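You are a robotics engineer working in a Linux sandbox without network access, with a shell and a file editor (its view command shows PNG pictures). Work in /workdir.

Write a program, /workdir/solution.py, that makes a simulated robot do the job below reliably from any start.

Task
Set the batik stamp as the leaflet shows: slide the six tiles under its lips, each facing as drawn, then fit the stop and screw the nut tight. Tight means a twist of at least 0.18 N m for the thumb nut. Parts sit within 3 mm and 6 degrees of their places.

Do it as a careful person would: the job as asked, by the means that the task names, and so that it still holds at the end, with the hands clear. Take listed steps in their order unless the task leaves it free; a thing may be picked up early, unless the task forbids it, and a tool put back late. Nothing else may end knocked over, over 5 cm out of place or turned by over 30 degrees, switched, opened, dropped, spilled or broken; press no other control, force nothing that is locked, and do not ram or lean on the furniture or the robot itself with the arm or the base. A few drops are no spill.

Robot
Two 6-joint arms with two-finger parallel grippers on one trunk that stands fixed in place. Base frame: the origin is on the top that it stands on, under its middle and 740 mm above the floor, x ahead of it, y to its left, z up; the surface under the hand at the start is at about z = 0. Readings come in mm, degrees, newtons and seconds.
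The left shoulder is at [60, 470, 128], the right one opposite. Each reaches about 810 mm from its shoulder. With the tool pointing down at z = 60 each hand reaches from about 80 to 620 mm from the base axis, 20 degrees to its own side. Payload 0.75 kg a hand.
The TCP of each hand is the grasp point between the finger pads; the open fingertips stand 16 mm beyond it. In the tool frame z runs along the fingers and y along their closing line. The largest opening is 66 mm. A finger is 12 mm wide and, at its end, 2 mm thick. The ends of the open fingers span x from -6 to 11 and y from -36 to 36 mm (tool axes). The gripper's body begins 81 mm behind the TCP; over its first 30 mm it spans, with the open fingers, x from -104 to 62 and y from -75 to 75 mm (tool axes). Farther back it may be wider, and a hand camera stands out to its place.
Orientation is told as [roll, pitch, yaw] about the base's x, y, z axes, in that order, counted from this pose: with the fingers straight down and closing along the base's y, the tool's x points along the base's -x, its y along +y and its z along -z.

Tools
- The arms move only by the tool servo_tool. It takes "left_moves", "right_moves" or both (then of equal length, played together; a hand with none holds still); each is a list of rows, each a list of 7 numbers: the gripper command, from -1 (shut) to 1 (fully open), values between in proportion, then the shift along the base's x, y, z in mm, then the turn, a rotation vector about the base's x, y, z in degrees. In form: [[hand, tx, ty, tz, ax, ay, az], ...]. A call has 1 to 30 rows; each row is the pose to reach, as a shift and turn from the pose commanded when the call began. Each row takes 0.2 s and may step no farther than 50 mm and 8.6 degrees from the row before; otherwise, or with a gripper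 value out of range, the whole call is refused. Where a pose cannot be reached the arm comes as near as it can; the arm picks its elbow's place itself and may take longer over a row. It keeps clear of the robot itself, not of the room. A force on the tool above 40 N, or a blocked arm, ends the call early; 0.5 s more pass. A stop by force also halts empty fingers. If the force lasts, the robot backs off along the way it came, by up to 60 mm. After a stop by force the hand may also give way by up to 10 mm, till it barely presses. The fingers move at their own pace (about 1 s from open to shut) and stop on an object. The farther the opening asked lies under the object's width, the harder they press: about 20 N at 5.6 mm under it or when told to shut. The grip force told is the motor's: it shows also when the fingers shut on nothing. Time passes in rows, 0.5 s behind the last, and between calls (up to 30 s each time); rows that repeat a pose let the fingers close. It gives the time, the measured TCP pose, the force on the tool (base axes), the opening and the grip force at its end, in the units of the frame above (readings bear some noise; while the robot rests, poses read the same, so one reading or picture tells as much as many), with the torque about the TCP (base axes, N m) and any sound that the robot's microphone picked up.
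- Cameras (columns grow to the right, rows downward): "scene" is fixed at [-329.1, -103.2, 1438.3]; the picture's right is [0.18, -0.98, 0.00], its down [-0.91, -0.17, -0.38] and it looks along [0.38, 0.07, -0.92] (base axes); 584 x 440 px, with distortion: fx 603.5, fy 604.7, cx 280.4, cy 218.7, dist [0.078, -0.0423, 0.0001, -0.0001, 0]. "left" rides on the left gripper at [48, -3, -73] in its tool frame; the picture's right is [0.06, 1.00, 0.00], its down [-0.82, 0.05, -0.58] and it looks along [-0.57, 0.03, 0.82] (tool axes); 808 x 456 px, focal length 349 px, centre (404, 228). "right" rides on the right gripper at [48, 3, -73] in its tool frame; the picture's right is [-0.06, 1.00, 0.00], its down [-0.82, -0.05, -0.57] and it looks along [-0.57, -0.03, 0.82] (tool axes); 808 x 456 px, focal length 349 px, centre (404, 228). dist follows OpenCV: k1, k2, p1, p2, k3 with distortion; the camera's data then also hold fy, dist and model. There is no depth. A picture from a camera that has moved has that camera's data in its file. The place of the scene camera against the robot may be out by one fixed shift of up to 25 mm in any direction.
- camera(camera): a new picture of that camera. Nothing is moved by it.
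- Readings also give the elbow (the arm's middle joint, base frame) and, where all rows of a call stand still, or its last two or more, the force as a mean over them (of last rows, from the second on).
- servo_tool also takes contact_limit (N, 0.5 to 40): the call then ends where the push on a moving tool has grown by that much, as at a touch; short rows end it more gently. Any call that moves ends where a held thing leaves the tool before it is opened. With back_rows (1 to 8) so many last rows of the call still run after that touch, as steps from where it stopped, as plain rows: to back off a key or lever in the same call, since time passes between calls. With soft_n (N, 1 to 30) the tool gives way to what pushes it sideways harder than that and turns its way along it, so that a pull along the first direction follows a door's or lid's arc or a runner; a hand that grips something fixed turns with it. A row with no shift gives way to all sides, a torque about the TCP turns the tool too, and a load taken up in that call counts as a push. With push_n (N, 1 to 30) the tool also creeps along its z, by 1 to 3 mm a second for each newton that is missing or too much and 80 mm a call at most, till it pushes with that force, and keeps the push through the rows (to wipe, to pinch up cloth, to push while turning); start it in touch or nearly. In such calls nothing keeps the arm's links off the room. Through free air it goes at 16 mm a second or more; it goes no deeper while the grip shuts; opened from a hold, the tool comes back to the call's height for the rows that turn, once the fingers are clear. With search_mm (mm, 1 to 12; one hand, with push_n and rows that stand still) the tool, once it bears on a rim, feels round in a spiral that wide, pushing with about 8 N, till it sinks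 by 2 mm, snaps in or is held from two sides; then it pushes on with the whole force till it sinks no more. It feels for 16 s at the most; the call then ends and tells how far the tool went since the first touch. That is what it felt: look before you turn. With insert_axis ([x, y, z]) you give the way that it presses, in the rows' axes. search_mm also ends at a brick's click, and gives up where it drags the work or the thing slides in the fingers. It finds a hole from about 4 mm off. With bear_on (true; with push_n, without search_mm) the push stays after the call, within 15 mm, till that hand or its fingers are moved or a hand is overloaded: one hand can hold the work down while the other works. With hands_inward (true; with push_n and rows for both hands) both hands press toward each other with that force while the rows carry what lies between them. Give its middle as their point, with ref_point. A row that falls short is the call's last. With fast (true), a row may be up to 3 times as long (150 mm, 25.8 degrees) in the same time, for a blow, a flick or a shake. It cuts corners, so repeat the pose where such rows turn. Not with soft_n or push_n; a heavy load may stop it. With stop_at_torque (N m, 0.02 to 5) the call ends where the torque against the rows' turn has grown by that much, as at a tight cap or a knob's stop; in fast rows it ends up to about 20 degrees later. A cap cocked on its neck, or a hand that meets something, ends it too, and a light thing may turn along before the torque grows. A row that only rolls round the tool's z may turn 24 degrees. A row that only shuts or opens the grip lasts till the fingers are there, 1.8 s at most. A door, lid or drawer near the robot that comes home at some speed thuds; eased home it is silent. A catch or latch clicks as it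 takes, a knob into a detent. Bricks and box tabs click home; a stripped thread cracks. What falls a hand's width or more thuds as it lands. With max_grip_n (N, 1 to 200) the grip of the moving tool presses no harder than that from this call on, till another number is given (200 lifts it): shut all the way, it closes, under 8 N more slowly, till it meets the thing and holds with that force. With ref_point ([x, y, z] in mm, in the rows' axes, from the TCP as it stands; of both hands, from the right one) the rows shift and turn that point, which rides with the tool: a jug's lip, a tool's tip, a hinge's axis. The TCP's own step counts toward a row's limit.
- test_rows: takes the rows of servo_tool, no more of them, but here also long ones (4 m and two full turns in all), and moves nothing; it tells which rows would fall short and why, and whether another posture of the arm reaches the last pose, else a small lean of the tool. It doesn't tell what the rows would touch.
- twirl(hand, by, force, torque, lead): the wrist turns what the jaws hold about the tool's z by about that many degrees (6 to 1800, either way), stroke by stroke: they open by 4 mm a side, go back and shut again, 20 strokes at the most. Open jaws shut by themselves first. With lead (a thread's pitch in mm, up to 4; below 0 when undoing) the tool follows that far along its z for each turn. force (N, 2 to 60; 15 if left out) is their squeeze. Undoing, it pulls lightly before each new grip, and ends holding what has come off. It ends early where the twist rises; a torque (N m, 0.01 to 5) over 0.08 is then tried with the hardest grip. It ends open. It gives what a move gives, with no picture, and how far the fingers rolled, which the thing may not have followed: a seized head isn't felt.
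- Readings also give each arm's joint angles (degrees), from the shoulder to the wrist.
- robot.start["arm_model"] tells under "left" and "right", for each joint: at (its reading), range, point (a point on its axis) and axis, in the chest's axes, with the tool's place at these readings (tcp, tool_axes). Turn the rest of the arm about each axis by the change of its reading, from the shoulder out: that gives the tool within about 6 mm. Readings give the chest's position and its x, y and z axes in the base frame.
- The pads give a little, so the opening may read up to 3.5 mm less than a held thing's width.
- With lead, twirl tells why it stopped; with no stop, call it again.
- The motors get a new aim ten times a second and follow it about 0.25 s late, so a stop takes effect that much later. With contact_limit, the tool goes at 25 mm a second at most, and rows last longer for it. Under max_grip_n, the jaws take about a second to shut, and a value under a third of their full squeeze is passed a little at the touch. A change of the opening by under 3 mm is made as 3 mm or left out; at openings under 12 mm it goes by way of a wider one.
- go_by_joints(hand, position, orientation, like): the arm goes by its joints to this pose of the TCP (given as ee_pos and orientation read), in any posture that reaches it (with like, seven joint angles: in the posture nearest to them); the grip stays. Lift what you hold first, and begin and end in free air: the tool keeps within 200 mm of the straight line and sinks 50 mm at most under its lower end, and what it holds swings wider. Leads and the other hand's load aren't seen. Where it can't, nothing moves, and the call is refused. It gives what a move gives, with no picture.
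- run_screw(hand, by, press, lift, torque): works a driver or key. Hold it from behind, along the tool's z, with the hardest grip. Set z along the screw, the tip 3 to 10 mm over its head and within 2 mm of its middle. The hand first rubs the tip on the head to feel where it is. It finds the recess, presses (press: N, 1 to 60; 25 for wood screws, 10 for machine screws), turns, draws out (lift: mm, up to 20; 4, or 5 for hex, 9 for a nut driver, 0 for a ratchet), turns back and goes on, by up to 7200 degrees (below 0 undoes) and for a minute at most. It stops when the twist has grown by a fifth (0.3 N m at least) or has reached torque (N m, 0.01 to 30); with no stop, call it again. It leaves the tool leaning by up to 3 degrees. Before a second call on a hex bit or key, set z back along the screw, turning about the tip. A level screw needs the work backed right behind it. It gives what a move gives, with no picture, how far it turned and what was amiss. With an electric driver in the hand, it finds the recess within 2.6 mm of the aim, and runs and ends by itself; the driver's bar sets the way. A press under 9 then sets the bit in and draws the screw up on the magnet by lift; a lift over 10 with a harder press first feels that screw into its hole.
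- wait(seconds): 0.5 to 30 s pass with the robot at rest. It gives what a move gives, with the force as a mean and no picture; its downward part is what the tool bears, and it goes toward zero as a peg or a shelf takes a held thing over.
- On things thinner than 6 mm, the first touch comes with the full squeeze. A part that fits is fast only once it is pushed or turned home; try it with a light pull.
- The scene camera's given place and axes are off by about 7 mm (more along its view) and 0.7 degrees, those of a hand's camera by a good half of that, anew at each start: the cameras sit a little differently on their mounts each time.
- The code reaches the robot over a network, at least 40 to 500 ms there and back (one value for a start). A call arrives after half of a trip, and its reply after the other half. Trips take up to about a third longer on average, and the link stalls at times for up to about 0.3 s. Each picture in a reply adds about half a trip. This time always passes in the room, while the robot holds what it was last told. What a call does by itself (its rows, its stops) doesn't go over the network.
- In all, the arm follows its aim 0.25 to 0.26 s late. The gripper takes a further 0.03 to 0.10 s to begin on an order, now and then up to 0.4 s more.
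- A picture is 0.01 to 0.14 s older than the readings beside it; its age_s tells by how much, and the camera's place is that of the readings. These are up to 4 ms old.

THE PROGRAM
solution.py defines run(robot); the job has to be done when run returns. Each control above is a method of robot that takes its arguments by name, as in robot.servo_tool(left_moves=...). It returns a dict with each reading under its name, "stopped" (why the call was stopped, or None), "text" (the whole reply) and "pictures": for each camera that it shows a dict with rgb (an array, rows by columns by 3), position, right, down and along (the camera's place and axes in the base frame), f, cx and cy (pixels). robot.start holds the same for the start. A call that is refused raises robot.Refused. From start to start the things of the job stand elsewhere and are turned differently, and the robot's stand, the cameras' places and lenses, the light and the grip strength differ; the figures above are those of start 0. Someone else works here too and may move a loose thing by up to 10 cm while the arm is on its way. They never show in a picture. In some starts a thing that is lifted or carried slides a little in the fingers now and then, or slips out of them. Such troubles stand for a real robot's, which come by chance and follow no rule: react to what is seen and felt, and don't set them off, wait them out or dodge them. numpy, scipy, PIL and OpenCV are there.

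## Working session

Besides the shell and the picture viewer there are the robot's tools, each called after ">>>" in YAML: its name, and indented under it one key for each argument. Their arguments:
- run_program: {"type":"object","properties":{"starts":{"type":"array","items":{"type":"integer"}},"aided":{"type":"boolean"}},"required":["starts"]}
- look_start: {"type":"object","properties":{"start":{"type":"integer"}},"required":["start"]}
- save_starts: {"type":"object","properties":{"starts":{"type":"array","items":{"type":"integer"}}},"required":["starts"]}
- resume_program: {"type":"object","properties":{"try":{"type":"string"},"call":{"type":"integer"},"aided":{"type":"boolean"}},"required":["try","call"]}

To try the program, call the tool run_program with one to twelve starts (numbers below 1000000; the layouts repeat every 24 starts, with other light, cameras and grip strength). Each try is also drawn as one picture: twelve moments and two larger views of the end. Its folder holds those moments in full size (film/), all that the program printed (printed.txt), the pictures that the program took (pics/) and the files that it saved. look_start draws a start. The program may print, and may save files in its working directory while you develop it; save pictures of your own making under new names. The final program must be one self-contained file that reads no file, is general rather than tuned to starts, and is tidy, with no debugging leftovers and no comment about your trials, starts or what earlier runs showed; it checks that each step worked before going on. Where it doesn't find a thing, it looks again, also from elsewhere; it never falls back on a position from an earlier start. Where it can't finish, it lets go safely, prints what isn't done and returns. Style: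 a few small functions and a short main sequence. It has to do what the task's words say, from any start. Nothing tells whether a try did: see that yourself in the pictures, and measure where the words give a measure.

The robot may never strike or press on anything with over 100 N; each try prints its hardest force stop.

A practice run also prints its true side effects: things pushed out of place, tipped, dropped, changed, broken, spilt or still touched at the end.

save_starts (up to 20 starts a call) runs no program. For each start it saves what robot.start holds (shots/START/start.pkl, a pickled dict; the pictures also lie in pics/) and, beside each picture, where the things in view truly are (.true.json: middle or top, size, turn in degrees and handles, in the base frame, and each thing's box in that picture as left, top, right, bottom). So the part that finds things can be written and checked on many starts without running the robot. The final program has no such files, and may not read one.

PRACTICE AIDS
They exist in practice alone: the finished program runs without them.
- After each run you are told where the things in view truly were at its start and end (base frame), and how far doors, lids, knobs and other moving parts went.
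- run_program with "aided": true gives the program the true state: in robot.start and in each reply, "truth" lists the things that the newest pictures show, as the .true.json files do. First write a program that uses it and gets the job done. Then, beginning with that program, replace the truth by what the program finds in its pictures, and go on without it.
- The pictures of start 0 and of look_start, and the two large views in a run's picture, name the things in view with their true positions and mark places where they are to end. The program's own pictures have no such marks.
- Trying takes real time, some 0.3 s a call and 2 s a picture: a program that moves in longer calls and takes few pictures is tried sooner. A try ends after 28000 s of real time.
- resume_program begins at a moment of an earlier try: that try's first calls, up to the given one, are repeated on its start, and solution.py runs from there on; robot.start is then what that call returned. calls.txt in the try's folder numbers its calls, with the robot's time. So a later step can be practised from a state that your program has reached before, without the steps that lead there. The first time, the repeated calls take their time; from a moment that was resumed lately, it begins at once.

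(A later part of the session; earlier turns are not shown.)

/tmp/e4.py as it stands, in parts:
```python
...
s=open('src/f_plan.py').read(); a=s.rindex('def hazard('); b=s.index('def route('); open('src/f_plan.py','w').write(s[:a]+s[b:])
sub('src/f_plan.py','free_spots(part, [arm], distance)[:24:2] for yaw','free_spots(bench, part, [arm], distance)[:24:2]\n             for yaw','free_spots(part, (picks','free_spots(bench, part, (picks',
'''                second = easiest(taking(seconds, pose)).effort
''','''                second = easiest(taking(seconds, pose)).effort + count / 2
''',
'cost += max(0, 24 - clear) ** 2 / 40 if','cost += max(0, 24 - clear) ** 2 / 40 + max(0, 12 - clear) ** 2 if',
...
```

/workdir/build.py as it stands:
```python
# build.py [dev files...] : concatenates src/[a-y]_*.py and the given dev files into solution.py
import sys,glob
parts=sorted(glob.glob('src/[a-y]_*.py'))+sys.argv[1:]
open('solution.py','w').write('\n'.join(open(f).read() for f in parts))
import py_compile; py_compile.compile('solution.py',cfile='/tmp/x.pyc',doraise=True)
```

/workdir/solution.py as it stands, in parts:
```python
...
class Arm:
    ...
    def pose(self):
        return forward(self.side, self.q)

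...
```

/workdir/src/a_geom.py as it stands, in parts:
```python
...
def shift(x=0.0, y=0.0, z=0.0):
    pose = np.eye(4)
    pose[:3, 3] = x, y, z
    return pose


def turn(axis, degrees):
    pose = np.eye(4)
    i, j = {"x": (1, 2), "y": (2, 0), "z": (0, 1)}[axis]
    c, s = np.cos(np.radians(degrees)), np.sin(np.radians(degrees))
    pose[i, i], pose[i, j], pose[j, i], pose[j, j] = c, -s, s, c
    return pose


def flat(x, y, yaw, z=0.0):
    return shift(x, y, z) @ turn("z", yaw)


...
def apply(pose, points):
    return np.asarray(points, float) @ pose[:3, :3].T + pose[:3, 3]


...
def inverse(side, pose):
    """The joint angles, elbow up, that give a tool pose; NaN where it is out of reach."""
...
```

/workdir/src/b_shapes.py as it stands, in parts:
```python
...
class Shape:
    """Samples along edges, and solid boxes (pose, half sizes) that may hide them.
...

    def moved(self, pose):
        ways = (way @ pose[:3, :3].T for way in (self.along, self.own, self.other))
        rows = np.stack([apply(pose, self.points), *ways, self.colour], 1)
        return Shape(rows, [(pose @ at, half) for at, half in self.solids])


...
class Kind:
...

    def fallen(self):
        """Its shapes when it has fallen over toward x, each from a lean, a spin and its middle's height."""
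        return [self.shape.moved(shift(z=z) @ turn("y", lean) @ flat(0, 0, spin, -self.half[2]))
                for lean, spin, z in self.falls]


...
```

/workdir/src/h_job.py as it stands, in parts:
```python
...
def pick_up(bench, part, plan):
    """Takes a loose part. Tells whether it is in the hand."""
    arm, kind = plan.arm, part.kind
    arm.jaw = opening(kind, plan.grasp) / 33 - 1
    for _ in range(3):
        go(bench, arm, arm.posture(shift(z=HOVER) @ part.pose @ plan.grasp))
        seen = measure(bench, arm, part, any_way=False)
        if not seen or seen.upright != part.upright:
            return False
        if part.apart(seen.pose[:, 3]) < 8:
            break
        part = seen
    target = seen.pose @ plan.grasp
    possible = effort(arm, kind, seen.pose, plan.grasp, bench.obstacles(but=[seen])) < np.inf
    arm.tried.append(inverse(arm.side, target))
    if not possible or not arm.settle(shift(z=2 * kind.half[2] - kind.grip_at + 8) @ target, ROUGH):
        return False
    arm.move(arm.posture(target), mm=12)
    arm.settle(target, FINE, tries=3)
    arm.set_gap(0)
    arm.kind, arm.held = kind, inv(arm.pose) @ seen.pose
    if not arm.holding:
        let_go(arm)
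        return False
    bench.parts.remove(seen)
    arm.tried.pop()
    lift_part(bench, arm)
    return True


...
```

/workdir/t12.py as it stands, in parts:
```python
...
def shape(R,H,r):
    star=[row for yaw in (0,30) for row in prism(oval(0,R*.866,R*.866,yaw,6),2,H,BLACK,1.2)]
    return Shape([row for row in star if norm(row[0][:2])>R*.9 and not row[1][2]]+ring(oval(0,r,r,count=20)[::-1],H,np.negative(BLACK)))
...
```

```bash
cd /workdir && cat src/g_look.py
```

```text
# ---------------------------------------------------------------- looking

SWEEPS = ((150, -5), (320, 10), (240, -20))    # how far out the hand swings, and from which bearing on


def park(bench, arm):
    if abs(arm.q - arm.home).max() > 8:
        arm.move(*route(bench, arm, arm.home))


def withdraw(bench):
    for arm in bench.arms:
        park(bench, arm)


def go(bench, arm, q):
    """Takes an arm to a posture, with the other one out of the way."""
    park(bench, bench.arms[arm is bench.arms[0]])
    arm.move(*route(bench, arm, q))


def bearing(arm, point):
    x, y = point[:2] - SHOULDER[arm.side][:2]
    return np.degrees(np.arctan2(y, x))


def swing(arm, out=150, first=-5):
    """Swings an arm over its side of the table and yields a picture at each stop."""
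    for waist in range(first, 135, 33):
        arm.move(arm.aloft(waist if arm.side == "right" else -waist, out))
        yield arm.picture()
    arm.move(arm.home)


def look_round(bench, *how):
    """Pictures of the whole table, from both hands."""
    withdraw(bench)
    return [view for arm in bench.arms for view in swing(arm, *how)]


def sweep(bench, missing, *how):
    """Looks for loose parts all over the table."""
    for view in look_round(bench, *how):
        bench.notice(view, missing)


def rough_stamp(bench, scene):
    """The stamp's rough pose, from the scene camera or else from the hands."""
    found = []
    for views in ([scene], *map(swing, bench.arms)):
        found += [view.locate(stamp_probes(), view.orange()) for view in views]
        pose, score = max(found, key=lambda pair: pair[1])
        if score > 0.6:
            break
    if score < 0.3:
        raise Failed("the stamp was not found")
    return pose


def find_leaflet(bench, scene):
    """Places the leaflet by its best sightings, and gives the hands' pictures.

    The scene camera counts only where it also shows the stamp, which tells how far it is off.
    """
    stamp, score = scene.locate(stamp_probes(), scene.orange())
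    scene.pose = shift(*(bench.stamp - stamp)[:2, 3]) @ scene.pose
    views = []
    for how in SWEEPS:
        views += look_round(bench, *how)
        found = [view.locate(leaflet_probes(), view.printed()) for view in views + [scene] * int(score > 0.6)]
        best, most = max(found, key=lambda pair: pair[1])
        if most > 0.43:
            mean = np.mean([pose for pose, fit in found if fit > 0.8 * most and abs(pose - best).max() < 50], 0)
            bench.leaflet = flat(*mean[:2, 3], yaw_of(mean))
            return views
    raise Failed("the leaflet was not found")


def sight_stamp(bench, arm, rough):
    """Looks at the whole stamp from above, from several places if need be, and gives the best fit."""
    far = norm(rough[:2, 3] - SHOULDER[arm.side][:2])
    for aside, short in ((0, 200), (-10, 300), (10, 130), (20, 250), (-20, 180)):
        arm.move(arm.aloft(bearing(arm, rough[:, 3]) + aside, np.clip(far - short, 150, 310)))
        view = arm.picture()
        seen, _ = view.locate(stamp_probes(), view.orange())
        guesses = [inv(view.pose) @ seen @ flat(x, 0, yaw) for x in (-12, 0, 12) for yaw in (0, 180)]
        fit = view.best_fit(STAMP, guesses, (20, 20, 20, 3, 3, 3), (10, 6, 4, 3, 2, 2))
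        if fit.share > 0.76 and fit.matched > 290 and norm((seen - rough)[:2, 3]) < 130:
            return fit
    return None


def survey(bench):
    """Finds the stamp, the leaflet and the parts, and calibrates both arms on the stamp."""
    for arm in bench.arms:
        lifted = raised(arm, arm.q, 335, 400)
        arm.move(*[lifted] * int(within_limits(lifted)), arm.aloft(0))
        arm.find_fingers(swing(arm))
    scene = View(bench.robot.camera(camera="scene")["pictures"]["scene"])
    rough, known = rough_stamp(bench, scene), False
    for arm in sorted(bench.arms, key=lambda arm: norm(rough[:2, 3] - SHOULDER[arm.side][:2])):
        fit = sight_stamp(bench, arm, rough)
        if fit and not known:
            flipped = (inv(rough) @ arm.pose @ arm.mount @ fit.pose)[0, 0] < 0
            bench.state[12:], known = (*rough[:2, 3], yaw_of(rough) + 180 * flipped), True
        if fit:
            bench.calibrate(arm, fit)
        arm.move(arm.home)
    if not known:
        raise Failed("the stamp was not seen clearly")
    for view in find_leaflet(bench, scene):
        bench.notice(view)


def fit_part(view, shapes, places, blockers):
    """The best fit of a part near these poses and not under the table, and whether it is of the first shape."""
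    around = [shift(*step) @ place for step in ((0, 0), (7, 0), (-7, 0), (0, 7), (0, -7)) for place in places]
    level, leaning, fits = (10, 10, 6, 0.5, 0.5, 20), [15] * 6, []
    for count, poses, spread in ((1, places, level), (1, around, level), (9, around, level), (9, around, leaning)):
        guesses = [inv(view.pose) @ pose for pose in poses]
        for shape in shapes[:count]:
            fits.append((view.best_fit(shape, guesses, spread, blockers=blockers), shape is shapes[0]))
        fit, upright = max(fits, key=lambda pair: pair[0].score * ((view.pose @ pair[0].pose)[2, 3] > -12))
        if fit.share > 0.72:
            break
    return fit, upright


def measure(bench, arm, part, any_way):
    """Looks at a loose part and gives it as it lies now, or None if it isn't there."""
    view, kind, level = arm.picture(), part.kind, part.pose[2, 3]
    spot = min((spot for spot, _ in view.blobs(kind, level, any_way) if part.apart(spot) < (70 if any_way else 30)),
               key=part.apart, default=part.pose[:, 3])
    if any_way:
        places = [flat(*spot[:2], yaw, level) for yaw in range(0, 360, 30 if kind is not NUT else 40)]
    else:
        offsets = [(0, 0), (4, 4), (4, -4), (-4, 4), (-4, -4), spot[:2] - part.pose[:2, 3]]
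        places = [shift(x, y) @ part.pose for x, y in offsets]
    shapes = [kind.shape] + kind.fallen() * (any_way or not part.upright)
    fit, upright = fit_part(view, shapes, places, bench.blockers(view))
    found, pose = fit.share > 0.55 and fit.matched > 22, view.pose @ fit.pose
    if found and upright and abs(pose[2, 3]) < 12 and pose[2, 2] > 0.998:
        bench.calibrate(arm, fit, stamp=False)
        view.pose = arm.pose @ arm.mount
    bench.forget(part, 1)
    bench.notice(view)
    if not found:
        bench.forget(part, 25)
        return None
    pose = view.pose @ fit.pose
    if pose[2, 2] > 0.998:
        pose = flat(*pose[:2, 3], yaw_of(pose), pose[2, 3])
    part = Part(kind, pose, upright=upright)
    bench.forget(part, 42)
    bench.add(part)
    return part


def viewpoints(bench, point):
    """Arms and postures from which a hand camera sees a point well, the easiest first."""
    distance, options = bench.obstacles(), []
    for arm, height, yaw, tilt in itertools.product(bench.arms, (115, 170, 240), (0, 45, -45, 90, -90), (0, 18, 36)):
        pose = flat(*point[:2], bearing(arm, point), point[2]) @ turn("y", -tilt) @ flat(0, 0, yaw, height) @ DOWN
        q = inverse(arm.side, pose)
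        if within_limits(q, 6) and bench.in_the_clear((pose @ arm.mount)[:3, 3], [point + (0, 0, 8)])[0]:
            cost = height / 10 + abs(yaw) / 10 + tilt / 2 + abs(q - arm.q).max() / 12
            options.append((cost + 3 * max(0, 25 - room(arm, q, 66, distance)), arm, q))
    return [option[1:] for option in sorted(options, key=lambda option: option[0]) if option[0] < 110]


def look_at(bench, part):
    """Looks closely where a part is thought to be, on later retries from elsewhere. Gives it as it lies, or None."""
    for arm, q in viewpoints(bench, part.pose[:3, 3])[:1 + bench.retries // 2][-1:]:
        arm.jaw = 1.0
        go(bench, arm, q)
        return measure(bench, arm, part, any_way=True)
    bench.forget(part, 1)
    return None


def find(bench, kind, near):
    """A loose part of this kind, first one on the stamp. Searches the table again if there is none."""
    for search in (None, *SWEEPS):
        if search:
            sweep(bench, kind, *search)
        for _ in range(4):
            parts = [part for part in bench.parts if part.kind is kind]
            seen = parts and look_at(bench, min(parts, key=lambda p: p.apart(near) + p.vague / 2 - 20 * p.pose[2, 3]))
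            if seen:
                return seen
    raise Failed(f"no {kind.name} was found")


def look_at_held(arm):
    """A picture, from which the pose of the part in the fingers is measured again."""
    view, pads = arm.picture(), shift(3, 0, 10)
    slides = [shift(x, 0, z) for x, z in ((0, 0), (4, 0), (-4, 0), (0, 5))]
    slides += [pads @ turn("y", pivot) @ inv(pads) for pivot in (-24, -12, 12, 24) if arm.kind is not NUT]
    spins = (0, 10, -10) if arm.kind is NUT else (0,)
    guesses = [inv(arm.mount) @ slide @ arm.held @ turn("z", spin) for slide in slides for spin in spins]
    fit = view.best_fit(arm.kind.shape, guesses, (4, 3, 3, 2, 8, 3 + max(spins)), anchored=True)
    if fit.share < 0.3 or not arm.holding:
        raise Failed(f"the {arm.kind.name} is not in the fingers as it was")
    arm.held = arm.mount @ fit.pose
    return view


def faces_right(arm):
    """Whether the held tile's design looks more as it should than turned round."""
    view = arm.picture()
    pose = inv(arm.mount) @ arm.held
    right, wrong = (view.best_fit(arm.kind.shape, [pose @ turn("z", yaw)], [2] * 6) for yaw in (0, 180))
    return arm.kind.alike == 180 or right.score > wrong.score


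def stamp_in(bench, arm, view):
    """The stamp's pose as this arm sees it from close by, past the part that it may hold."""
    blockers = bench.blockers(view)
    if arm.kind:
        x, y, z = arm.kind.half
        blockers += [(inv(arm.mount) @ arm.held @ shift(z=half[2]), np.add(half, 1))
                     for half in ((x, arm.kind.width / 2, z), (x, y, 1.5))]
    for along, across in (((0, 6, -6), (0, 5, -5)), ((0, 6, -6, 12, -12), (0, 2.5, -2.5, 5, -5, 8, -8))):
        guesses = [inv(view.pose) @ bench.stamp @ shift(x, y) for x in along for y in across]
        fit = view.best_fit(MOUTH, guesses, (4, 4, 2, 0.4, 0.4, 1), blockers=blockers, anchored=True)
        if fit.share > 0.75:
            break
    if fit.share < 0.5 or fit.matched < 25:
        raise Failed("the stamp was not seen from close by")
    bench.calibrate(arm, fit)
    view.pose = arm.pose @ arm.mount
    return view.pose @ fit.pose


def on_stud(view, kind, place):
    """The pose of the stop or the nut, if a picture shows its outline and colour squarely at this place or lower."""
    guesses = [inv(view.pose) @ place @ flat(0, 0, yaw, z) for z in (0, -5) for yaw in (0, 15)]
    fit = view.best_fit(kind.shape, guesses, (3, 3, 5, 2, 2, 20), anchored=True)
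    top = np.multiply(list(itertools.product(np.linspace(-0.6, 0.6, 5), (-0.6, 0.6), (2,))), kind.half)
    there = fit.share > 0.5 and view.lookup(view.coloured(kind), view.pixels(apply(fit.pose, top))).mean() > 0.5
    off = as_step(inv(place) @ view.pose @ fit.pose)
    square = norm(off[3:5]) < 5 and (kind is NUT or abs(off[5]) < 4)
    return view.pose @ fit.pose if there and square and norm(off[:2]) < 6 and off[2] < 2.3 else None


def look_at_stud(bench, kind, place):
    """Looks with the arm that sets the stop or the nut. Gives the arm, and the part's pose if it is on the stud."""
    plan = easiest(ways_to_set(bench, kind, place))
    if plan is NO_PLAN:
        raise Failed("no arm reaches the stud")
    arm = plan.arm
    arm.jaw = opening(kind, plan.grasp) / 33 - 1
    go(bench, arm, arm.posture(bench.stamp @ shift(z=HOVER - 10) @ plan.goal @ plan.grasp))
    view = arm.picture()
    return arm, on_stud(view, kind, stamp_in(bench, arm, view) @ place)
```

```bash
cd /workdir && python - <<'E'
p='src/b_shapes.py'; s=open(p).read()
old='''    def fallen(self):
        """Its shapes when it has fallen over toward x, each from a lean, a spin and its middle's height."""
        return [self.shape.moved(shift(z=z) @ turn("y", lean) @ flat(0, 0, spin, -self.half[2]))
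                for lean, spin, z in self.falls]
'''
new='''    def fallen(self):
        """Its shapes, without a design, when it has fallen toward x: from a lean, a spin and its middle's height."""
        return [self.shape.moved(shift(z=z) @ turn("y", lean) @ flat(0, 0, spin, -self.half[2]), below=28)
                for lean, spin, z in self.falls]
'''
assert old in s; s=s.replace(old,new)
old='''    def moved(self, pose):
        ways = (way @ pose[:3, :3].T for way in (self.along, self.own, self.other))
        rows = np.stack([apply(pose, self.points), *ways, self.colour], 1)
        return Shape(rows, [(pose @ at, half) for at, half in self.solids])
'''
new='''    def moved(self, pose, below):
        """What lies below a height, at a new pose."""
        ways = (way @ pose[:3, :3].T for way in (self.along, self.own, self.other))
        rows = np.stack([apply(pose, self.points), *ways, self.colour], 1)
        return Shape(rows[self.points[:, 2] < below], [(pose @ at, half) for at, half in self.solids])
'''
assert old in s; s=s.replace(old,new)
open(p,'w').write(s)
p='src/h_job.py'; s=open(p).read()
old='''        if not seen or seen.upright != part.upright:
            return False
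'''
new='''        if not seen or seen.upright != part.upright:
            arm.tried.append(inverse(arm.side, part.pose @ plan.grasp))
            return False
'''
assert old in s; s=s.replace(old,new)
open(p,'w').write(s)
E
grep -n "moved(" src/*.py; python build.py && awk 'length>120' solution.py | wc -l; grep -nE "open\(|pickle|imwrite|truth|import " solution.py; python -m pyflakes solution.py 2>&1 | head; md5sum solution.py; cat src/a_geom.py src/c_view.py
```

```text
src/b_shapes.py:20:    def moved(self, pose, below):
src/b_shapes.py:120:        return [self.shape.moved(shift(z=z) @ turn("y", lean) @ flat(0, 0, spin, -self.half[2]), below=28)
0
6:import functools
7:import itertools
8:from dataclasses import dataclass, replace
10:import cv2
11:import numpy as np
12:from numpy.linalg import inv, norm
13:from scipy.spatial.transform import Rotation
python3.13: No module named pyflakes
8203c3d7d44df077d396c8372433551d  solution.py
"""Sets the batik stamp: six tiles under the lips, then the stop, then the thumb nut.

The hand cameras measure the stamp, the fingers and each part by fitting their outlines. These
measurements also calibrate the arms. Lengths are in mm, poses are 4 x 4 matrices.
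"""
import functools
import itertools
from dataclasses import dataclass, replace

import cv2
import numpy as np
from numpy.linalg import inv, norm
from scipy.spatial.transform import Rotation

# Heights over the table and places along the stamp, from its middle toward the stud.
FLOOR, RAIL_TOP, STOP_TOP, THREAD_TOP, STUD_TOP = 67.0, 71.0, 76.5, 81.5, 87.0
END_WALL, SEAT, ENTRY, STUD = -117.0, 48.0, 83.0, 105.0
TILE, HOLE = 30.0, 12.0
TABLE = np.array([[-100, -590], [620, 590]])    # the corners of the robot's work area
SHOULDER = {"left": np.array([60.0, 470.0, 128.0]), "right": np.array([60.0, -470.0, 128.0])}
UPPER_ARM, CRANK, FOREARM, HAND, TIP = np.hypot(60, 300), np.arctan2(60, 300), 300.0, 199.8, 16.0
LIMITS = np.array([[-170, -100, 24, -170, 13, -173], [170, 68, 172, 170, 121, 173]])


class Failed(Exception):
    """A step did not work."""


# ---------------------------------------------------------------- poses and kinematics

def shift(x=0.0, y=0.0, z=0.0):
    pose = np.eye(4)
    pose[:3, 3] = x, y, z
    return pose


def turn(axis, degrees):
    pose = np.eye(4)
    i, j = {"x": (1, 2), "y": (2, 0), "z": (0, 1)}[axis]
    c, s = np.cos(np.radians(degrees)), np.sin(np.radians(degrees))
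    pose[i, i], pose[i, j], pose[j, i], pose[j, j] = c, -s, s, c
    return pose


def flat(x, y, yaw, z=0.0):
    return shift(x, y, z) @ turn("z", yaw)


def yaw_of(pose):
    return np.degrees(np.arctan2(pose[1, 0], pose[0, 0]))


def apply(pose, points):
    return np.asarray(points, float) @ pose[:3, :3].T + pose[:3, 3]


def as_pose(step):
    """The pose of a shift and a rotation vector in degrees."""
    pose = shift(*step[:3])
    pose[:3, :3] = cv2.Rodrigues(np.radians(step[3:]))[0]
    return pose


def as_step(pose):
    return np.r_[pose[:3, 3], Rotation.from_matrix(pose[:3, :3]).as_rotvec(degrees=True)]


DOWN = turn("y", 180)


def links(side, q):
    """The elbow's, the wrist's and the tool's pose at joint angles q."""
    upper = shift(*SHOULDER[side]) @ turn("z", q[0]) @ turn("y", q[1])
    elbow = upper @ shift(UPPER_ARM * np.sin(CRANK), 0, UPPER_ARM * np.cos(CRANK)) @ turn("y", q[2])
    wrist = elbow @ shift(z=FOREARM) @ turn("z", q[3]) @ turn("y", q[4])
    return elbow, wrist, wrist @ turn("z", q[5]) @ shift(z=HAND)


def forward(side, q):
    return links(side, q)[2]


def inverse(side, pose):
    """The joint angles, elbow up, that give a tool pose; NaN where it is out of reach."""
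    wrist = apply(pose, (0, 0, -HAND)) - SHOULDER[side]
    far = norm(wrist)
    if not 60 < far < UPPER_ARM + FOREARM:
        return np.full(6, np.nan)
    waist = np.arctan2(wrist[1], wrist[0])
    lift = np.arccos((UPPER_ARM**2 + far**2 - FOREARM**2) / (2 * UPPER_ARM * far))
    bend = np.arccos((UPPER_ARM**2 + FOREARM**2 - far**2) / (2 * UPPER_ARM * FOREARM))
    q = np.degrees([waist, np.arctan2(norm(wrist[:2]), wrist[2]) - lift - CRANK, np.pi - bend + CRANK])
    m = (turn("z", q[0]) @ turn("y", q[1] + q[2])).T @ pose
    return np.r_[q, np.degrees([np.arctan2(m[1, 2], m[0, 2]), np.arccos(np.clip(m[2, 2], -1, 1)),
                                np.arctan2(m[2, 1], -m[2, 0])])]


def within_limits(q, margin=0.0):
    return (q > LIMITS[0] + margin).all() and (q < LIMITS[1] - margin).all()


def slopes(function, x, step=1e-3):
    """The Jacobian of a function at x."""
    here = function(x)
    return np.array([function(x + step * unit) - here for unit in np.eye(len(x))]).T / step

# ---------------------------------------------------------------- pictures

@dataclass
class Fit:
    """A thing's pose in the camera, how well its outline matched and the pose's information matrix."""
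    pose: np.ndarray
    matched: int
    share: float
    info: np.ndarray

    @property
    def score(self):
        return self.matched * self.share**3


class View:
    """A picture, balanced so that the grey of the table is 150, with its camera's model."""

    def __init__(self, picture):
        rgb = picture["rgb"].astype(np.float32)
        some = rgb[::5, ::5].reshape(-1, 3)
        top = some.max(1)
        pale = some[(top > 70) & (top < 253) & (some.min(1) > 0.7 * top)]
        grey = np.median(pale, 0) if len(pale) > 50 else np.full(3, 150.0)
        self.rgb = cv2.GaussianBlur(rgb * (150 / grey).astype(np.float32), (0, 0), 0.7)
        self.hue, self.sat, self.value = cv2.split(cv2.cvtColor(self.rgb, cv2.COLOR_RGB2HSV))
        black = ((self.value < 92) & ((self.sat - 0.12) * self.value < 4)).astype(np.uint8)
        self.black = cv2.morphologyEx(black, cv2.MORPH_OPEN, np.ones((5, 5), np.uint8))
        self.covered = cv2.dilate(self.black, np.ones((7, 7), np.uint8))
        self.lively = cv2.merge([np.minimum(self.value * (1 + 1.5 * self.sat), 135)] * 3)
        self.focal = np.array([picture["f"], picture.get("fy", picture["f"])])
        self.centre = np.array([picture["cx"], picture["cy"]]) - 0.5
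        self.k1, self.k2 = picture.get("dist", (0, 0))[:2]
        self.pose = shift(*picture["position"])
        axes = np.array([picture["right"], picture["down"], picture["along"]]).T
        self.pose[:3, :3] = Rotation.from_matrix(axes).as_matrix()

    def bulge(self, rays):
        square = np.minimum((rays**2).sum(-1, keepdims=True), 1.0)
        return 1 + self.k1 * square + self.k2 * square**2

    def pixels(self, points):
        """Where points, given in the camera's frame, are in the picture."""
        rays = points[..., :2] / np.maximum(points[..., 2:], 1.0)
        return rays * self.bulge(rays) * self.focal + self.centre

    def where(self, points):
        """Where points, given in the base frame, are in the picture."""
        return self.pixels(apply(inv(self.pose), points))

    def on_level(self, pixels, z):
        """The points at height z that these pixels show."""
        rays = (np.asarray(pixels, float) - self.centre) / self.focal
        rays = rays / self.bulge(rays / self.bulge(rays))
        rays = np.concatenate([rays, np.ones_like(rays[..., :1])], -1) @ self.pose[:3, :3].T
        return self.pose[:3, 3] + rays * (z - self.pose[2, 3]) / np.minimum(rays[..., 2:], -1e-3)

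    def lookup(self, image, pixels, outside=0):
        column, row = np.moveaxis(np.rint(pixels).astype(int), -1, 0)
        height, width = image.shape[:2]
        inside = (column > 2) & (column < width - 3) & (row > 2) & (row < height - 3)
        return np.where(inside, image[row * inside, column * inside], outside)

    def in_sight(self, shape, pose, blockers):
        """The samples of a shape's outline that the camera can see at this pose."""
        eye, points = inv(pose)[:3, 3], apply(pose, shape.points)
        seen = (((eye - shape.points) * shape.own).sum(1) > 0) & (((eye - shape.points) * shape.other).sum(1) < 0)
        seen &= ~hidden(eye, shape.points, shape.solids)
        cover = self.covered * (not shape.black)
        seen &= (points[:, 2] > 20) & (self.lookup(cover, self.pixels(points), 1) == 0)
        return np.flatnonzero(seen & ~hidden(np.zeros(3), points, blockers))

    def edges(self, shape, chosen, pose, reach):
        """For each chosen sample the best edge within reach pixels: its place, normal and validity."""
        here = self.pixels(apply(pose, shape.points[chosen]))
        along = self.pixels(apply(pose, shape.points[chosen] + 0.1 * shape.along[chosen])) - here
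        along /= norm(along, axis=1, keepdims=True) + 1e-9
        out = np.c_[-along[:, 1], along[:, 0]]
        steps = np.arange(-reach - 1, reach + 1.01, 0.5)
        grid = here[:, None] + steps[None, :, None] * out[:, None]
        image = self.lively if shape.black else self.rgb
        colours = sum(cv2.remap(image, (grid + k * along[:, None]).astype(np.float32), None,
                                cv2.INTER_LINEAR, borderMode=cv2.BORDER_REPLICATE) for k in (-1, 0, 1))
        profile = (colours * shape.colour[chosen, None]).sum(2) / 3
        drop, steps = profile[:, :-2] - profile[:, 2:], steps[1:-1]
        peaks = (drop[:, 1:-1] >= drop[:, :-2]) & (drop[:, 1:-1] > drop[:, 2:])
        peaks &= ~shape.brass[chosen, None] | (3 * profile > 0.25 * colours[..., 0])[:, :-4]
        score = drop[:, 1:-1] * peaks * np.exp(-0.5 * (steps[1:-1] / reach) ** 2)
        best = score.argmax(1) + 1
        a, b, c = (drop[np.arange(len(best)), best + k] for k in (-1, 0, 1))
        found = here + out * (steps[best] + 0.25 * (a - c) / np.minimum(a - 2 * b + c, -1e-6))[:, None]
        return found, out, score.max(1) > 3.5

    def fit(self, shape, pose, guess, spread, reaches, blockers):
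        """Fits a shape's outline from a pose on. The guess is good to spread (mm and degrees, own axes)."""
        prior = np.diag(1 / np.square(np.asarray(spread, float)))
        for reach in reaches:
            chosen = self.in_sight(shape, pose, blockers)
            if len(chosen) < 8:
                return Fit(guess, 0, 0.0, np.zeros((6, 6)))
            found, out, valid = self.edges(shape, chosen, pose, reach)
            points, found, out = shape.points[chosen][valid], found[valid], out[valid]
            for _ in range(3):
                seen = apply(pose, points)
                miss = ((found - self.pixels(seen)) * out).sum(1)
                depth = np.maximum(seen[:, 2:], 1.0)
                pull = np.c_[out, -(out * seen[:, :2]).sum(1)[:, None] / depth] * self.focal[0] / depth
                pull = pull @ pose[:3, :3]
                slope = np.c_[pull, np.radians(np.cross(points, pull))]
                weight = (2.0 / reach / (1 + (4 * miss / reach) ** 2)) ** 2
                info = slope.T @ (slope * weight[:, None])
                step = slope.T @ (weight * miss) - prior @ as_step(inv(guess) @ pose)
                pose = pose @ as_pose(np.linalg.solve(info + prior, step))
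        matched = int((abs(miss) < 0.9).sum())
        return Fit(pose, matched, matched / len(chosen), info)

    def best_fit(self, shape, guesses, spread, reaches=(16, 10, 6, 4, 3, 2, 2), blockers=(), anchored=False):
        """The best fit from several guesses. Anchored, what the picture leaves open stays as in the first."""
        fits = [self.fit(shape, pose, guesses[0] if anchored else pose, spread, reaches, blockers) for pose in guesses]
        return max(fits, key=lambda fit: fit.score)

    def locate(self, probes, mask, cell=5, rim=50):
        """The standing pose at which weighted probes best cover a mask, and how well they do."""
        grid = np.moveaxis(np.mgrid[-550:900:cell, -700:700:cell], 0, -1)
        mask = cv2.GaussianBlur(mask.astype(np.float32), (0, 0), 1.0)
        maps = {z: self.lookup(mask, self.where(np.dstack([grid, np.full(grid.shape[:2], z)])))
                for z in set(probes[:, 2])}
        found = []
        for yaw in range(0, 360, 2):
            cells = np.rint(apply(turn("z", yaw), probes[:, :3])[:, :2] / cell).astype(int)
            score = sum(weight * maps[z][rim + i:i - rim, rim + j:j - rim]
                        for (i, j), (z, weight) in zip(cells, probes[:, 2:].tolist()))
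            i, j = np.unravel_index(score.argmax(), score.shape)
            found.append((flat(*grid[rim + i, rim + j], yaw), score[i, j] / np.maximum(probes[:, 3], 0).sum()))
        return max(found, key=lambda pair: pair[1])

    def orange(self):
        r, g, b = np.moveaxis(self.rgb, -1, 0)
        return (b < 0.55 * r) & (g > 0.38 * r) & (g < 0.9 * r) & (r > 50)

    def printed(self):
        return (self.sat > 0.22) & (self.black == 0)

    def stark(self, outline):
        """Whether a dark patch is a round thing and no shadow."""
        centre, sides, _ = cv2.minAreaRect(outline)
        inner, outer = (np.median(self.lookup(self.value, centre + k * (outline[:, 0] - centre))) for k in (0.6, 1.5))
        return inner < 0.62 * outer and cv2.contourArea(outline) > 0.65 * np.prod(sides)

    def patches(self, hue, hue_range, least, brightest):
        near = abs((self.hue - hue + 180) % 360 - 180) < hue_range
        mask = (near & (self.sat > least) & (self.value < brightest) & (self.black == 0)).astype(np.uint8)
        return cv2.morphologyEx(mask, cv2.MORPH_CLOSE, np.ones((5, 5), np.uint8))

    def coloured(self, kind):
        return self.patches(*kind.colour) if kind.colour else self.black

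    def blobs(self, kind, level=0.0, upended=False):
        """Where at this level there are patches of a kind's colour and size, and how vague each is."""
        mask = self.coloured(kind)
        if upended and kind in TILES:
            mask = mask | cv2.morphologyEx(self.patches(*FOOT_COLOUR), cv2.MORPH_OPEN, np.ones((15, 15), np.uint8))
        for outline in cv2.findContours(mask, cv2.RETR_EXTERNAL, cv2.CHAIN_APPROX_NONE)[0]:
            centre, sides, _ = cv2.minAreaRect(outline)
            spot = self.on_level(centre, level + 1.2 * kind.half[2])
            depth = apply(inv(self.pose), spot)[2]
            sides = (np.array(sides) + 1) * depth / self.focal[0] / kind.width
            right_size = 0 < depth < 720 and sides.min() > 0.55 and 0.8 < sides.max() < 2.2
            if right_size and (kind.colour or self.stark(outline)):
                cut_off = kind.colour and self.lookup(self.covered, outline[:, 0], 1).mean() > 0.12
                yield spot, max(300, norm(spot - self.pose[:3, 3])) + 300 * bool(cut_off)


def hidden(eye, points, boxes):
    """Which sight lines from the eye to the points pass through one of the boxes (pose, half sizes)."""
    blocked = np.zeros(len(points), bool)
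    for pose, half in boxes:
        start = apply(inv(pose), eye)
        way = apply(inv(pose), points) - start
        way[abs(way) < 1e-6] = 1e-6
        a, b = (-np.asarray(half) - start) / way, (np.asarray(half) - start) / way
        enter, leave = np.minimum(a, b).max(-1), np.maximum(a, b).min(-1)
        blocked |= (enter < leave) & (enter < 1) & (leave > 0)
    return blocked
```

```bash
cd /workdir && cat src/d_arm.py src/e_bench.py; cat summ.py
```

```text
# ---------------------------------------------------------------- the arms

# By friction a joint moves only once its aim leads it by about this many degrees.
PLAY = np.array([0.2, 0.8, 0.4, 0.2, 0.35, 0.25])
STRIDE = 32    # mm in a row
# The sets of joints for a small correction, those that move most finely first.
JOINT_SETS = sorted((list(joints) for count in range(1, 7) for joints in itertools.combinations(range(6), count)),
                    key=lambda joints: np.array([4, 9, 6, 1.5, 2, 1])[joints].sum())


def between(side, a, b, mm):
    """Joint postures from a to b, close enough to be rows."""
    poses = [forward(side, q) for q in np.linspace(a, b, 7)]
    steps = np.array([as_step(inv(one) @ two) for one, two in zip(poses, poses[1:])])
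    count = 6 * max(norm(steps[:, :3], axis=1).max() / mm, norm(steps[:, 3:], axis=1).max() / 7.8)
    return list(np.linspace(a, b, int(count) + 2)[1:])


class Arm:
    """One arm with its calibration. It learns the lead that each joint's aim needs as it moves."""

    def __init__(self, robot, side, offsets):
        self.robot, self.side, self.offsets = robot, side, offsets
        self.take(robot.start)
        self.aim, self.sag, self.play = self.read, np.zeros(6), PLAY
        self.mount = inv(self.pose) @ View(robot.start["pictures"][side]).pose
        self.jaw, self.kind, self.held, self.tried = 1.0, None, None, []
        self.home = self.aloft(-25 if side == "left" else 25)

    @property
    def q(self):
        return self.read + self.offsets

    @property
    def pose(self):
        return forward(self.side, self.q)

    @property
    def holding(self):
        return bool(self.kind) and abs(self.gap - self.kind.span(inv(self.held)) + 1) < 4

    def bears_down(self, newtons=6):
        return self.reply[self.side + "_force"][2] > newtons

    @property
    def twist(self):
        """The torque with which the hand turns about its z."""
        return -self.pose[:3, 2] @ self.reply[self.side + "_moment"]

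    def take(self, reply):
        pose = shift(*reply[self.side + "_ee_pos"])
        pose[:3, :3] = Rotation.from_euler("xyz", reply[self.side + "_orientation"], degrees=True).as_matrix()
        self.read, self.reply = inverse(self.side, pose @ DOWN), reply
        self.gap = reply[self.side + "_finger_gap"]

    def picture(self):
        """A picture at rest, placed by the arm's readings and its calibration."""
        self.take(self.robot.wait(seconds=0.5))
        view = View(self.robot.camera(camera=self.side)["pictures"][self.side])
        view.pose = self.pose @ self.mount
        return view

    def send(self, aims, mm=STRIDE, **watch):
        """Moves the commanded pose through these joint aims. Tells whether a watched torque stopped it."""
        rows = [row for a, b in zip([self.aim, *aims], aims) for row in between(self.side, a, b, mm)]
        for first in range(0, len(rows), 22):
            start, moves = forward(self.side, self.aim), []
            for aim in rows[first:first + 22]:
                pose = forward(self.side, aim)
                moves.append([self.jaw, *(pose - start)[:3, 3].tolist(), *as_step(pose @ inv(start))[3:].tolist()])
            self.take(self.robot.servo_tool(**{self.side + "_moves": moves}, **watch))
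            self.aim, stopped = aim, self.reply["stopped"]
            short = as_step(inv(forward(self.side, aim - self.sag)) @ forward(self.side, self.read))
            if stopped or norm(short[:3]) > 35 or norm(short[3:]) > 10:
                self.aim = self.read + self.sag * (not stopped)
                if watch and "torque" in str(stopped):
                    return True
                raise Failed(f"the {self.side} arm did not get there ({stopped or 'it fell short'})")
        return False

    def drive(self, stops, mm=STRIDE, relax=True):
        """Goes through joint postures, leading each joint the way it is to move. Gives the last ways."""
        stops, aims = [self.read] + [q - self.offsets for q in stops], []
        for a, b in zip(stops, stops[1:]):
            way = np.sign(b - a) * (abs(b - a) > 0.02)
            aims += [q + self.sag + way * self.play for q in (a, b)]
        self.send(aims + [aims[-1]] * 2 + [stops[-1] + self.sag] * relax, mm)
        return way

    def move(self, *stops, mm=STRIDE):
        """Drives through free air and learns from how far each joint fell short."""
        small = abs(stops[-1] - [self.q, *stops][-2]) < 2
        way = self.drive(stops, mm)
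        short = (stops[-1] - self.q) * np.where(small, 0.8, 1)
        lead = self.sag + way * self.play + short
        self.play = np.clip(self.play + small * way * short / 2, 0.3 * PLAY, 2 * PLAY)
        self.sag = np.clip(lead - way * self.play, -2, 2)
        self.aim = self.aim + self.sag - (lead - way * self.play)

    def relax(self):
        """Stops pressing on whatever the hand touches."""
        self.send([self.read + self.sag])

    def settle(self, goal, tolerance, tries=8):
        """Brings the tool or what it holds to a pose, within a tolerance in that pose's axes."""
        held = np.eye(4) if self.held is None else self.held

        def miss(q):
            return as_step(inv(goal) @ forward(self.side, q) @ held) / tolerance

        for _ in range(tries):
            now, slope = miss(self.q), slopes(miss, self.q)
            if abs(now).max() < 1:
                break
            for joints in JOINT_SETS:
                step = np.zeros(6)
                step[joints] = np.linalg.lstsq(slope[:, joints], -now, rcond=None)[0]
                if abs(now + slope @ step).max() < 0.65 and abs(step).max() < 3:
                    break
            self.move(self.q + step)
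            if self.bears_down(15):
                break
        return abs(miss(self.q)).max() < 1

    def nodded(self, q, rise):
        """The posture in which the shoulder alone has raised the tool from q."""
        out = norm(forward(self.side, q)[:2, 3] - SHOULDER[self.side][:2])
        return q - np.eye(6)[1] * np.degrees(rise / out)

    def roll(self, angle, **watch):
        """Turns the last joint alone to an angle."""
        return self.send([np.r_[self.aim[:5], angle - self.offsets[5]]] * 3, **watch)

    def set_gap(self, gap):
        self.jaw = float(np.clip(gap / 33 - 1, -1, 1))
        self.send([self.aim])

    def posture(self, pose):
        q = inverse(self.side, pose)
        if not within_limits(q):
            raise Failed(f"the {self.side} arm can't reach a pose")
        return q

    def aloft(self, waist, out=150):
        """A posture high over everything, with the camera looking outward."""
        return inverse(self.side, flat(*SHOULDER[self.side][:2], waist) @ shift(out, 0, 335) @ DOWN)

    def find_fingers(self, views):
        """Corrects the camera's mount by where it sees the open fingers."""
        offsets = itertools.product((0, -5, 5), (0, -5, 5), (0, -7, 7, -14, 14))
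        guesses, fits = [shift(*offset) @ inv(self.mount) for offset in offsets], []
        for view in views:
            fits.append(view.best_fit(FINGERS, guesses, (8, 8, 8, 0.3, 0.3, 0.3), anchored=True))
            if fits[-1].share > 0.88:
                break
        fit = max(fits, key=lambda fit: fit.share)
        if fit.share < 0.7:
            raise Failed(f"the {self.side} camera does not show its fingers")
        self.mount = inv(fit.pose)

# ---------------------------------------------------------------- what stands on the table

@dataclass(eq=False)
class Part:
    kind: Kind
    pose: np.ndarray
    vague: float = 300          # about the distance from which it was seen
    upright: bool = True        # if not, it has fallen over toward the pose's x

    def apart(self, point):
        return norm(self.pose[:2, 3] - point[:2])


class Bench:
    """The arms, the stamp, the leaflet and the loose parts, as far as they are known."""

    def __init__(self, robot):
        self.robot = robot
        # A Kalman filter's state: each arm's joint offsets, then the stamp's x, y and yaw.
        self.state = np.zeros(15)
        self.doubt = np.diag(np.square([1.2, 1.2, 1.5, 2.5, 2.5, 3] * 2 + [20, 20, 3]))
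        self.arms = [Arm(robot, "left", self.state[:6]), Arm(robot, "right", self.state[6:12])]
        self.leaflet = shift(z=-1000)    # no obstacle until it is found
        self.parts, self.tiles_set, self.retries = [], 0, 0

    @property
    def stamp(self):
        return flat(*self.state[12:])

    def calibrate(self, arm, fit, stamp=True):
        """Learns from a sighting of the stamp, or of a part that stands somewhere on the table."""
        own = slice(0, 6) if arm.side == "left" else slice(6, 12)

        def miss(state):
            seen = forward(arm.side, arm.read + state[own]) @ arm.mount @ fit.pose
            return as_step(inv(seen) @ (flat(*state[12:]) if stamp else flat(*seen[:2, 3], yaw_of(seen))))

        floor = (0.4, 0.4, 0.5, 0.3, 0.15, 0.1) if stamp else (99, 99, 1.5, 1, 1, 99)
        state = self.state.copy()
        for _ in range(3):
            slope = slopes(miss, state)
            noise = inv(fit.info + 1e-4 * np.eye(6)) + np.diag(np.square(floor))
            noise += 0.01 * slope[:, own] @ slope[:, own].T
            gain = self.doubt @ slope.T @ inv(slope @ self.doubt @ slope.T + noise)
            state = self.state - gain @ (miss(state) + slope @ (self.state - state))
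        self.state[:] = state
        self.doubt = self.doubt - gain @ slope @ self.doubt

    def fixtures(self):
        """The things that stand still, as boxes: pose, half sizes, radius of the upright edges."""
        stamp, row = self.stamp, TILE * self.tiles_set / 2
        boxes = [(stamp @ shift(z=10), (139, 47, 10), 0), (stamp @ shift(z=37), (126, 28, 37), 0),
                 (stamp @ shift(STUD, 0, 77), (3, 3, 10), 3),
                 *((stamp @ shift(x, 0, 33), (27, 39, 33), 0) for x in (-110, 110)),
                 (shift(z=65), (48, 48, 65), 48), (shift(z=90) @ turn("y", -16) @ shift(z=240), (38, 38, 270), 38),
                 (self.leaflet @ LEAFLET_FACE @ shift(y=148), (220, 156, 7), 0),
                 (self.leaflet @ LEAFLET_BACK @ shift(y=135), (220, 142, 10), 0)]
        boxes += [(shift(*shoulder[:2], 85), (100, 100, 85), 100) for shoulder in SHOULDER.values()]
        return boxes + [(stamp @ shift(SEAT + TILE / 2 - row, 0, 82), (row, 15, 14), 0)] * (row > 0)

    def obstacles(self, but=()):
        """A function that tells how far points are from all that is on the table but some parts."""
        boxes = self.fixtures()
        for part in self.parts:
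            radius, height = 0.92 * norm(part.kind.half[:2]), part.kind.half[2]
            middle = apply(part.pose, (0, 0, height))
            boxes += [(shift(*middle), (radius, radius, height), radius)] * (part not in but)
        poses, half, radius = (np.array(column, float) for column in zip(*boxes))
        into = inv(poses)

        def distance(points):
            over = abs(points @ into[:, :3, :3].swapaxes(1, 2) + into[:, None, :3, 3]) - half[:, None]
            side = np.hypot(*np.maximum(over[..., :2] + radius[:, None, None], 0).T).T - radius[:, None]
            return np.hypot(np.maximum(side, 0), np.maximum(over[..., 2], 0)).min(0)

        return distance

    def in_the_clear(self, eye, points):
        """Which points no fixture hides from an eye."""
        boxes = [(pose, np.subtract(half, (radius / 2, radius / 2, 0))) for pose, half, radius in self.fixtures()]
        return ~hidden(eye, np.array(points), boxes)

    def blockers(self, view):
        """Where the row of tiles and after it the stop may be, as boxes in a camera's frame."""
        half = (SEAT + TILE / 2 - END_WALL) / 2
        boxes = [(shift(END_WALL + half, 0, 82), (half + 1, 16, 15))] * (self.tiles_set > 0)
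        boxes += [(shift(STUD - HOLE, 0, FLOOR + 5), STOP.half)] * (self.tiles_set == len(DESIGN))
        return [(inv(view.pose) @ self.stamp @ pose, half) for pose, half in boxes]

    def notice(self, view, missing=None):
        """Brings the list of loose parts up to date with a picture. A missing kind may lie upside down."""
        eye = view.pose[:3, 3]
        bare = cv2.erode(((view.value > 110) & (view.sat < 0.2)).astype(np.uint8), np.ones((5, 5), np.uint8))
        for part in list(self.parts):
            middle = apply(part.pose, (0, 0, part.kind.half[2]))
            if view.lookup(bare, view.where(middle)) and self.in_the_clear(eye, [middle])[0]:
                self.parts.remove(part)
        for kind in KINDS:
            for spot, vague in view.blobs(kind, upended=kind is missing):
                on_table = (TABLE[0] - 20 < spot[:2]).all() and (spot[:2] < TABLE[1]).all()
                if on_table and self.in_the_clear(eye, [spot])[0]:
                    self.add(Part(kind, shift(*spot[:2]), vague))

    def add(self, part):
        """Lists a part, unless one at the same place was seen better."""
        same = [old for old in self.parts if old.apart(part.pose[:, 3]) < 29]
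        if all(part.vague <= old.vague for old in same):
            self.parts = [old for old in self.parts if old not in same] + [part]

    def forget(self, part, radius, kinds=()):
        """Strikes from the list all of a part's kind, and of other kinds, that is so near to it."""
        kinds = (part.kind, *kinds)
        self.parts = [old for old in self.parts if old.kind not in kinds or old.apart(part.pose[:, 3]) > radius]
# summ.py RUNPREFIX: troubles and key numbers per start
import sys,glob,re
for d in sorted(glob.glob(f'/workdir/runs/{sys.argv[1]}_*'),key=lambda d:int(d.split('start')[1])):
    L=open(d+'/trace.txt').read().split('\n'); L=[l for l in L if l]
    ck=[l.split()[-1] for l in L if 'CKPT' in l]
    tw=[l for l in L if '= roll' in l]; tw=[float(re.search(r'twist (\S+)',l)[1]) for l in tw]
    n=lambda s: sum(s in l for l in L)
    print(d.split('/')[-1],'layout',int(d.split('start')[1])%24,'t',L[-1].split()[1],'ck',ck[-1],'picks',n('pick_up True'),'/',n('pick_up False'),'presses',n('= press_down'),'strokes',n('= stroke'),'twist',max(tw,default=0),'|',open(d+'/printed.txt').read().count('Not done') and 'NOT DONE' or 'ok')
    step=''
    for l in L:
        if 'CKPT' in l: step=l.split()[-1]
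        if 'RAISED' in l or 'REFUSED' in l: print('    ',step,re.sub(r'\s+',' ',l.replace('RAISED Failed','').replace('; the commanded pose is now the measured one',''))[:150])
```

```bash
cd /workdir && rm -rf old/src_039 && cp -r src old/src_039 && cp solution.py old/solution_039.py
```

```text
(no output)
```

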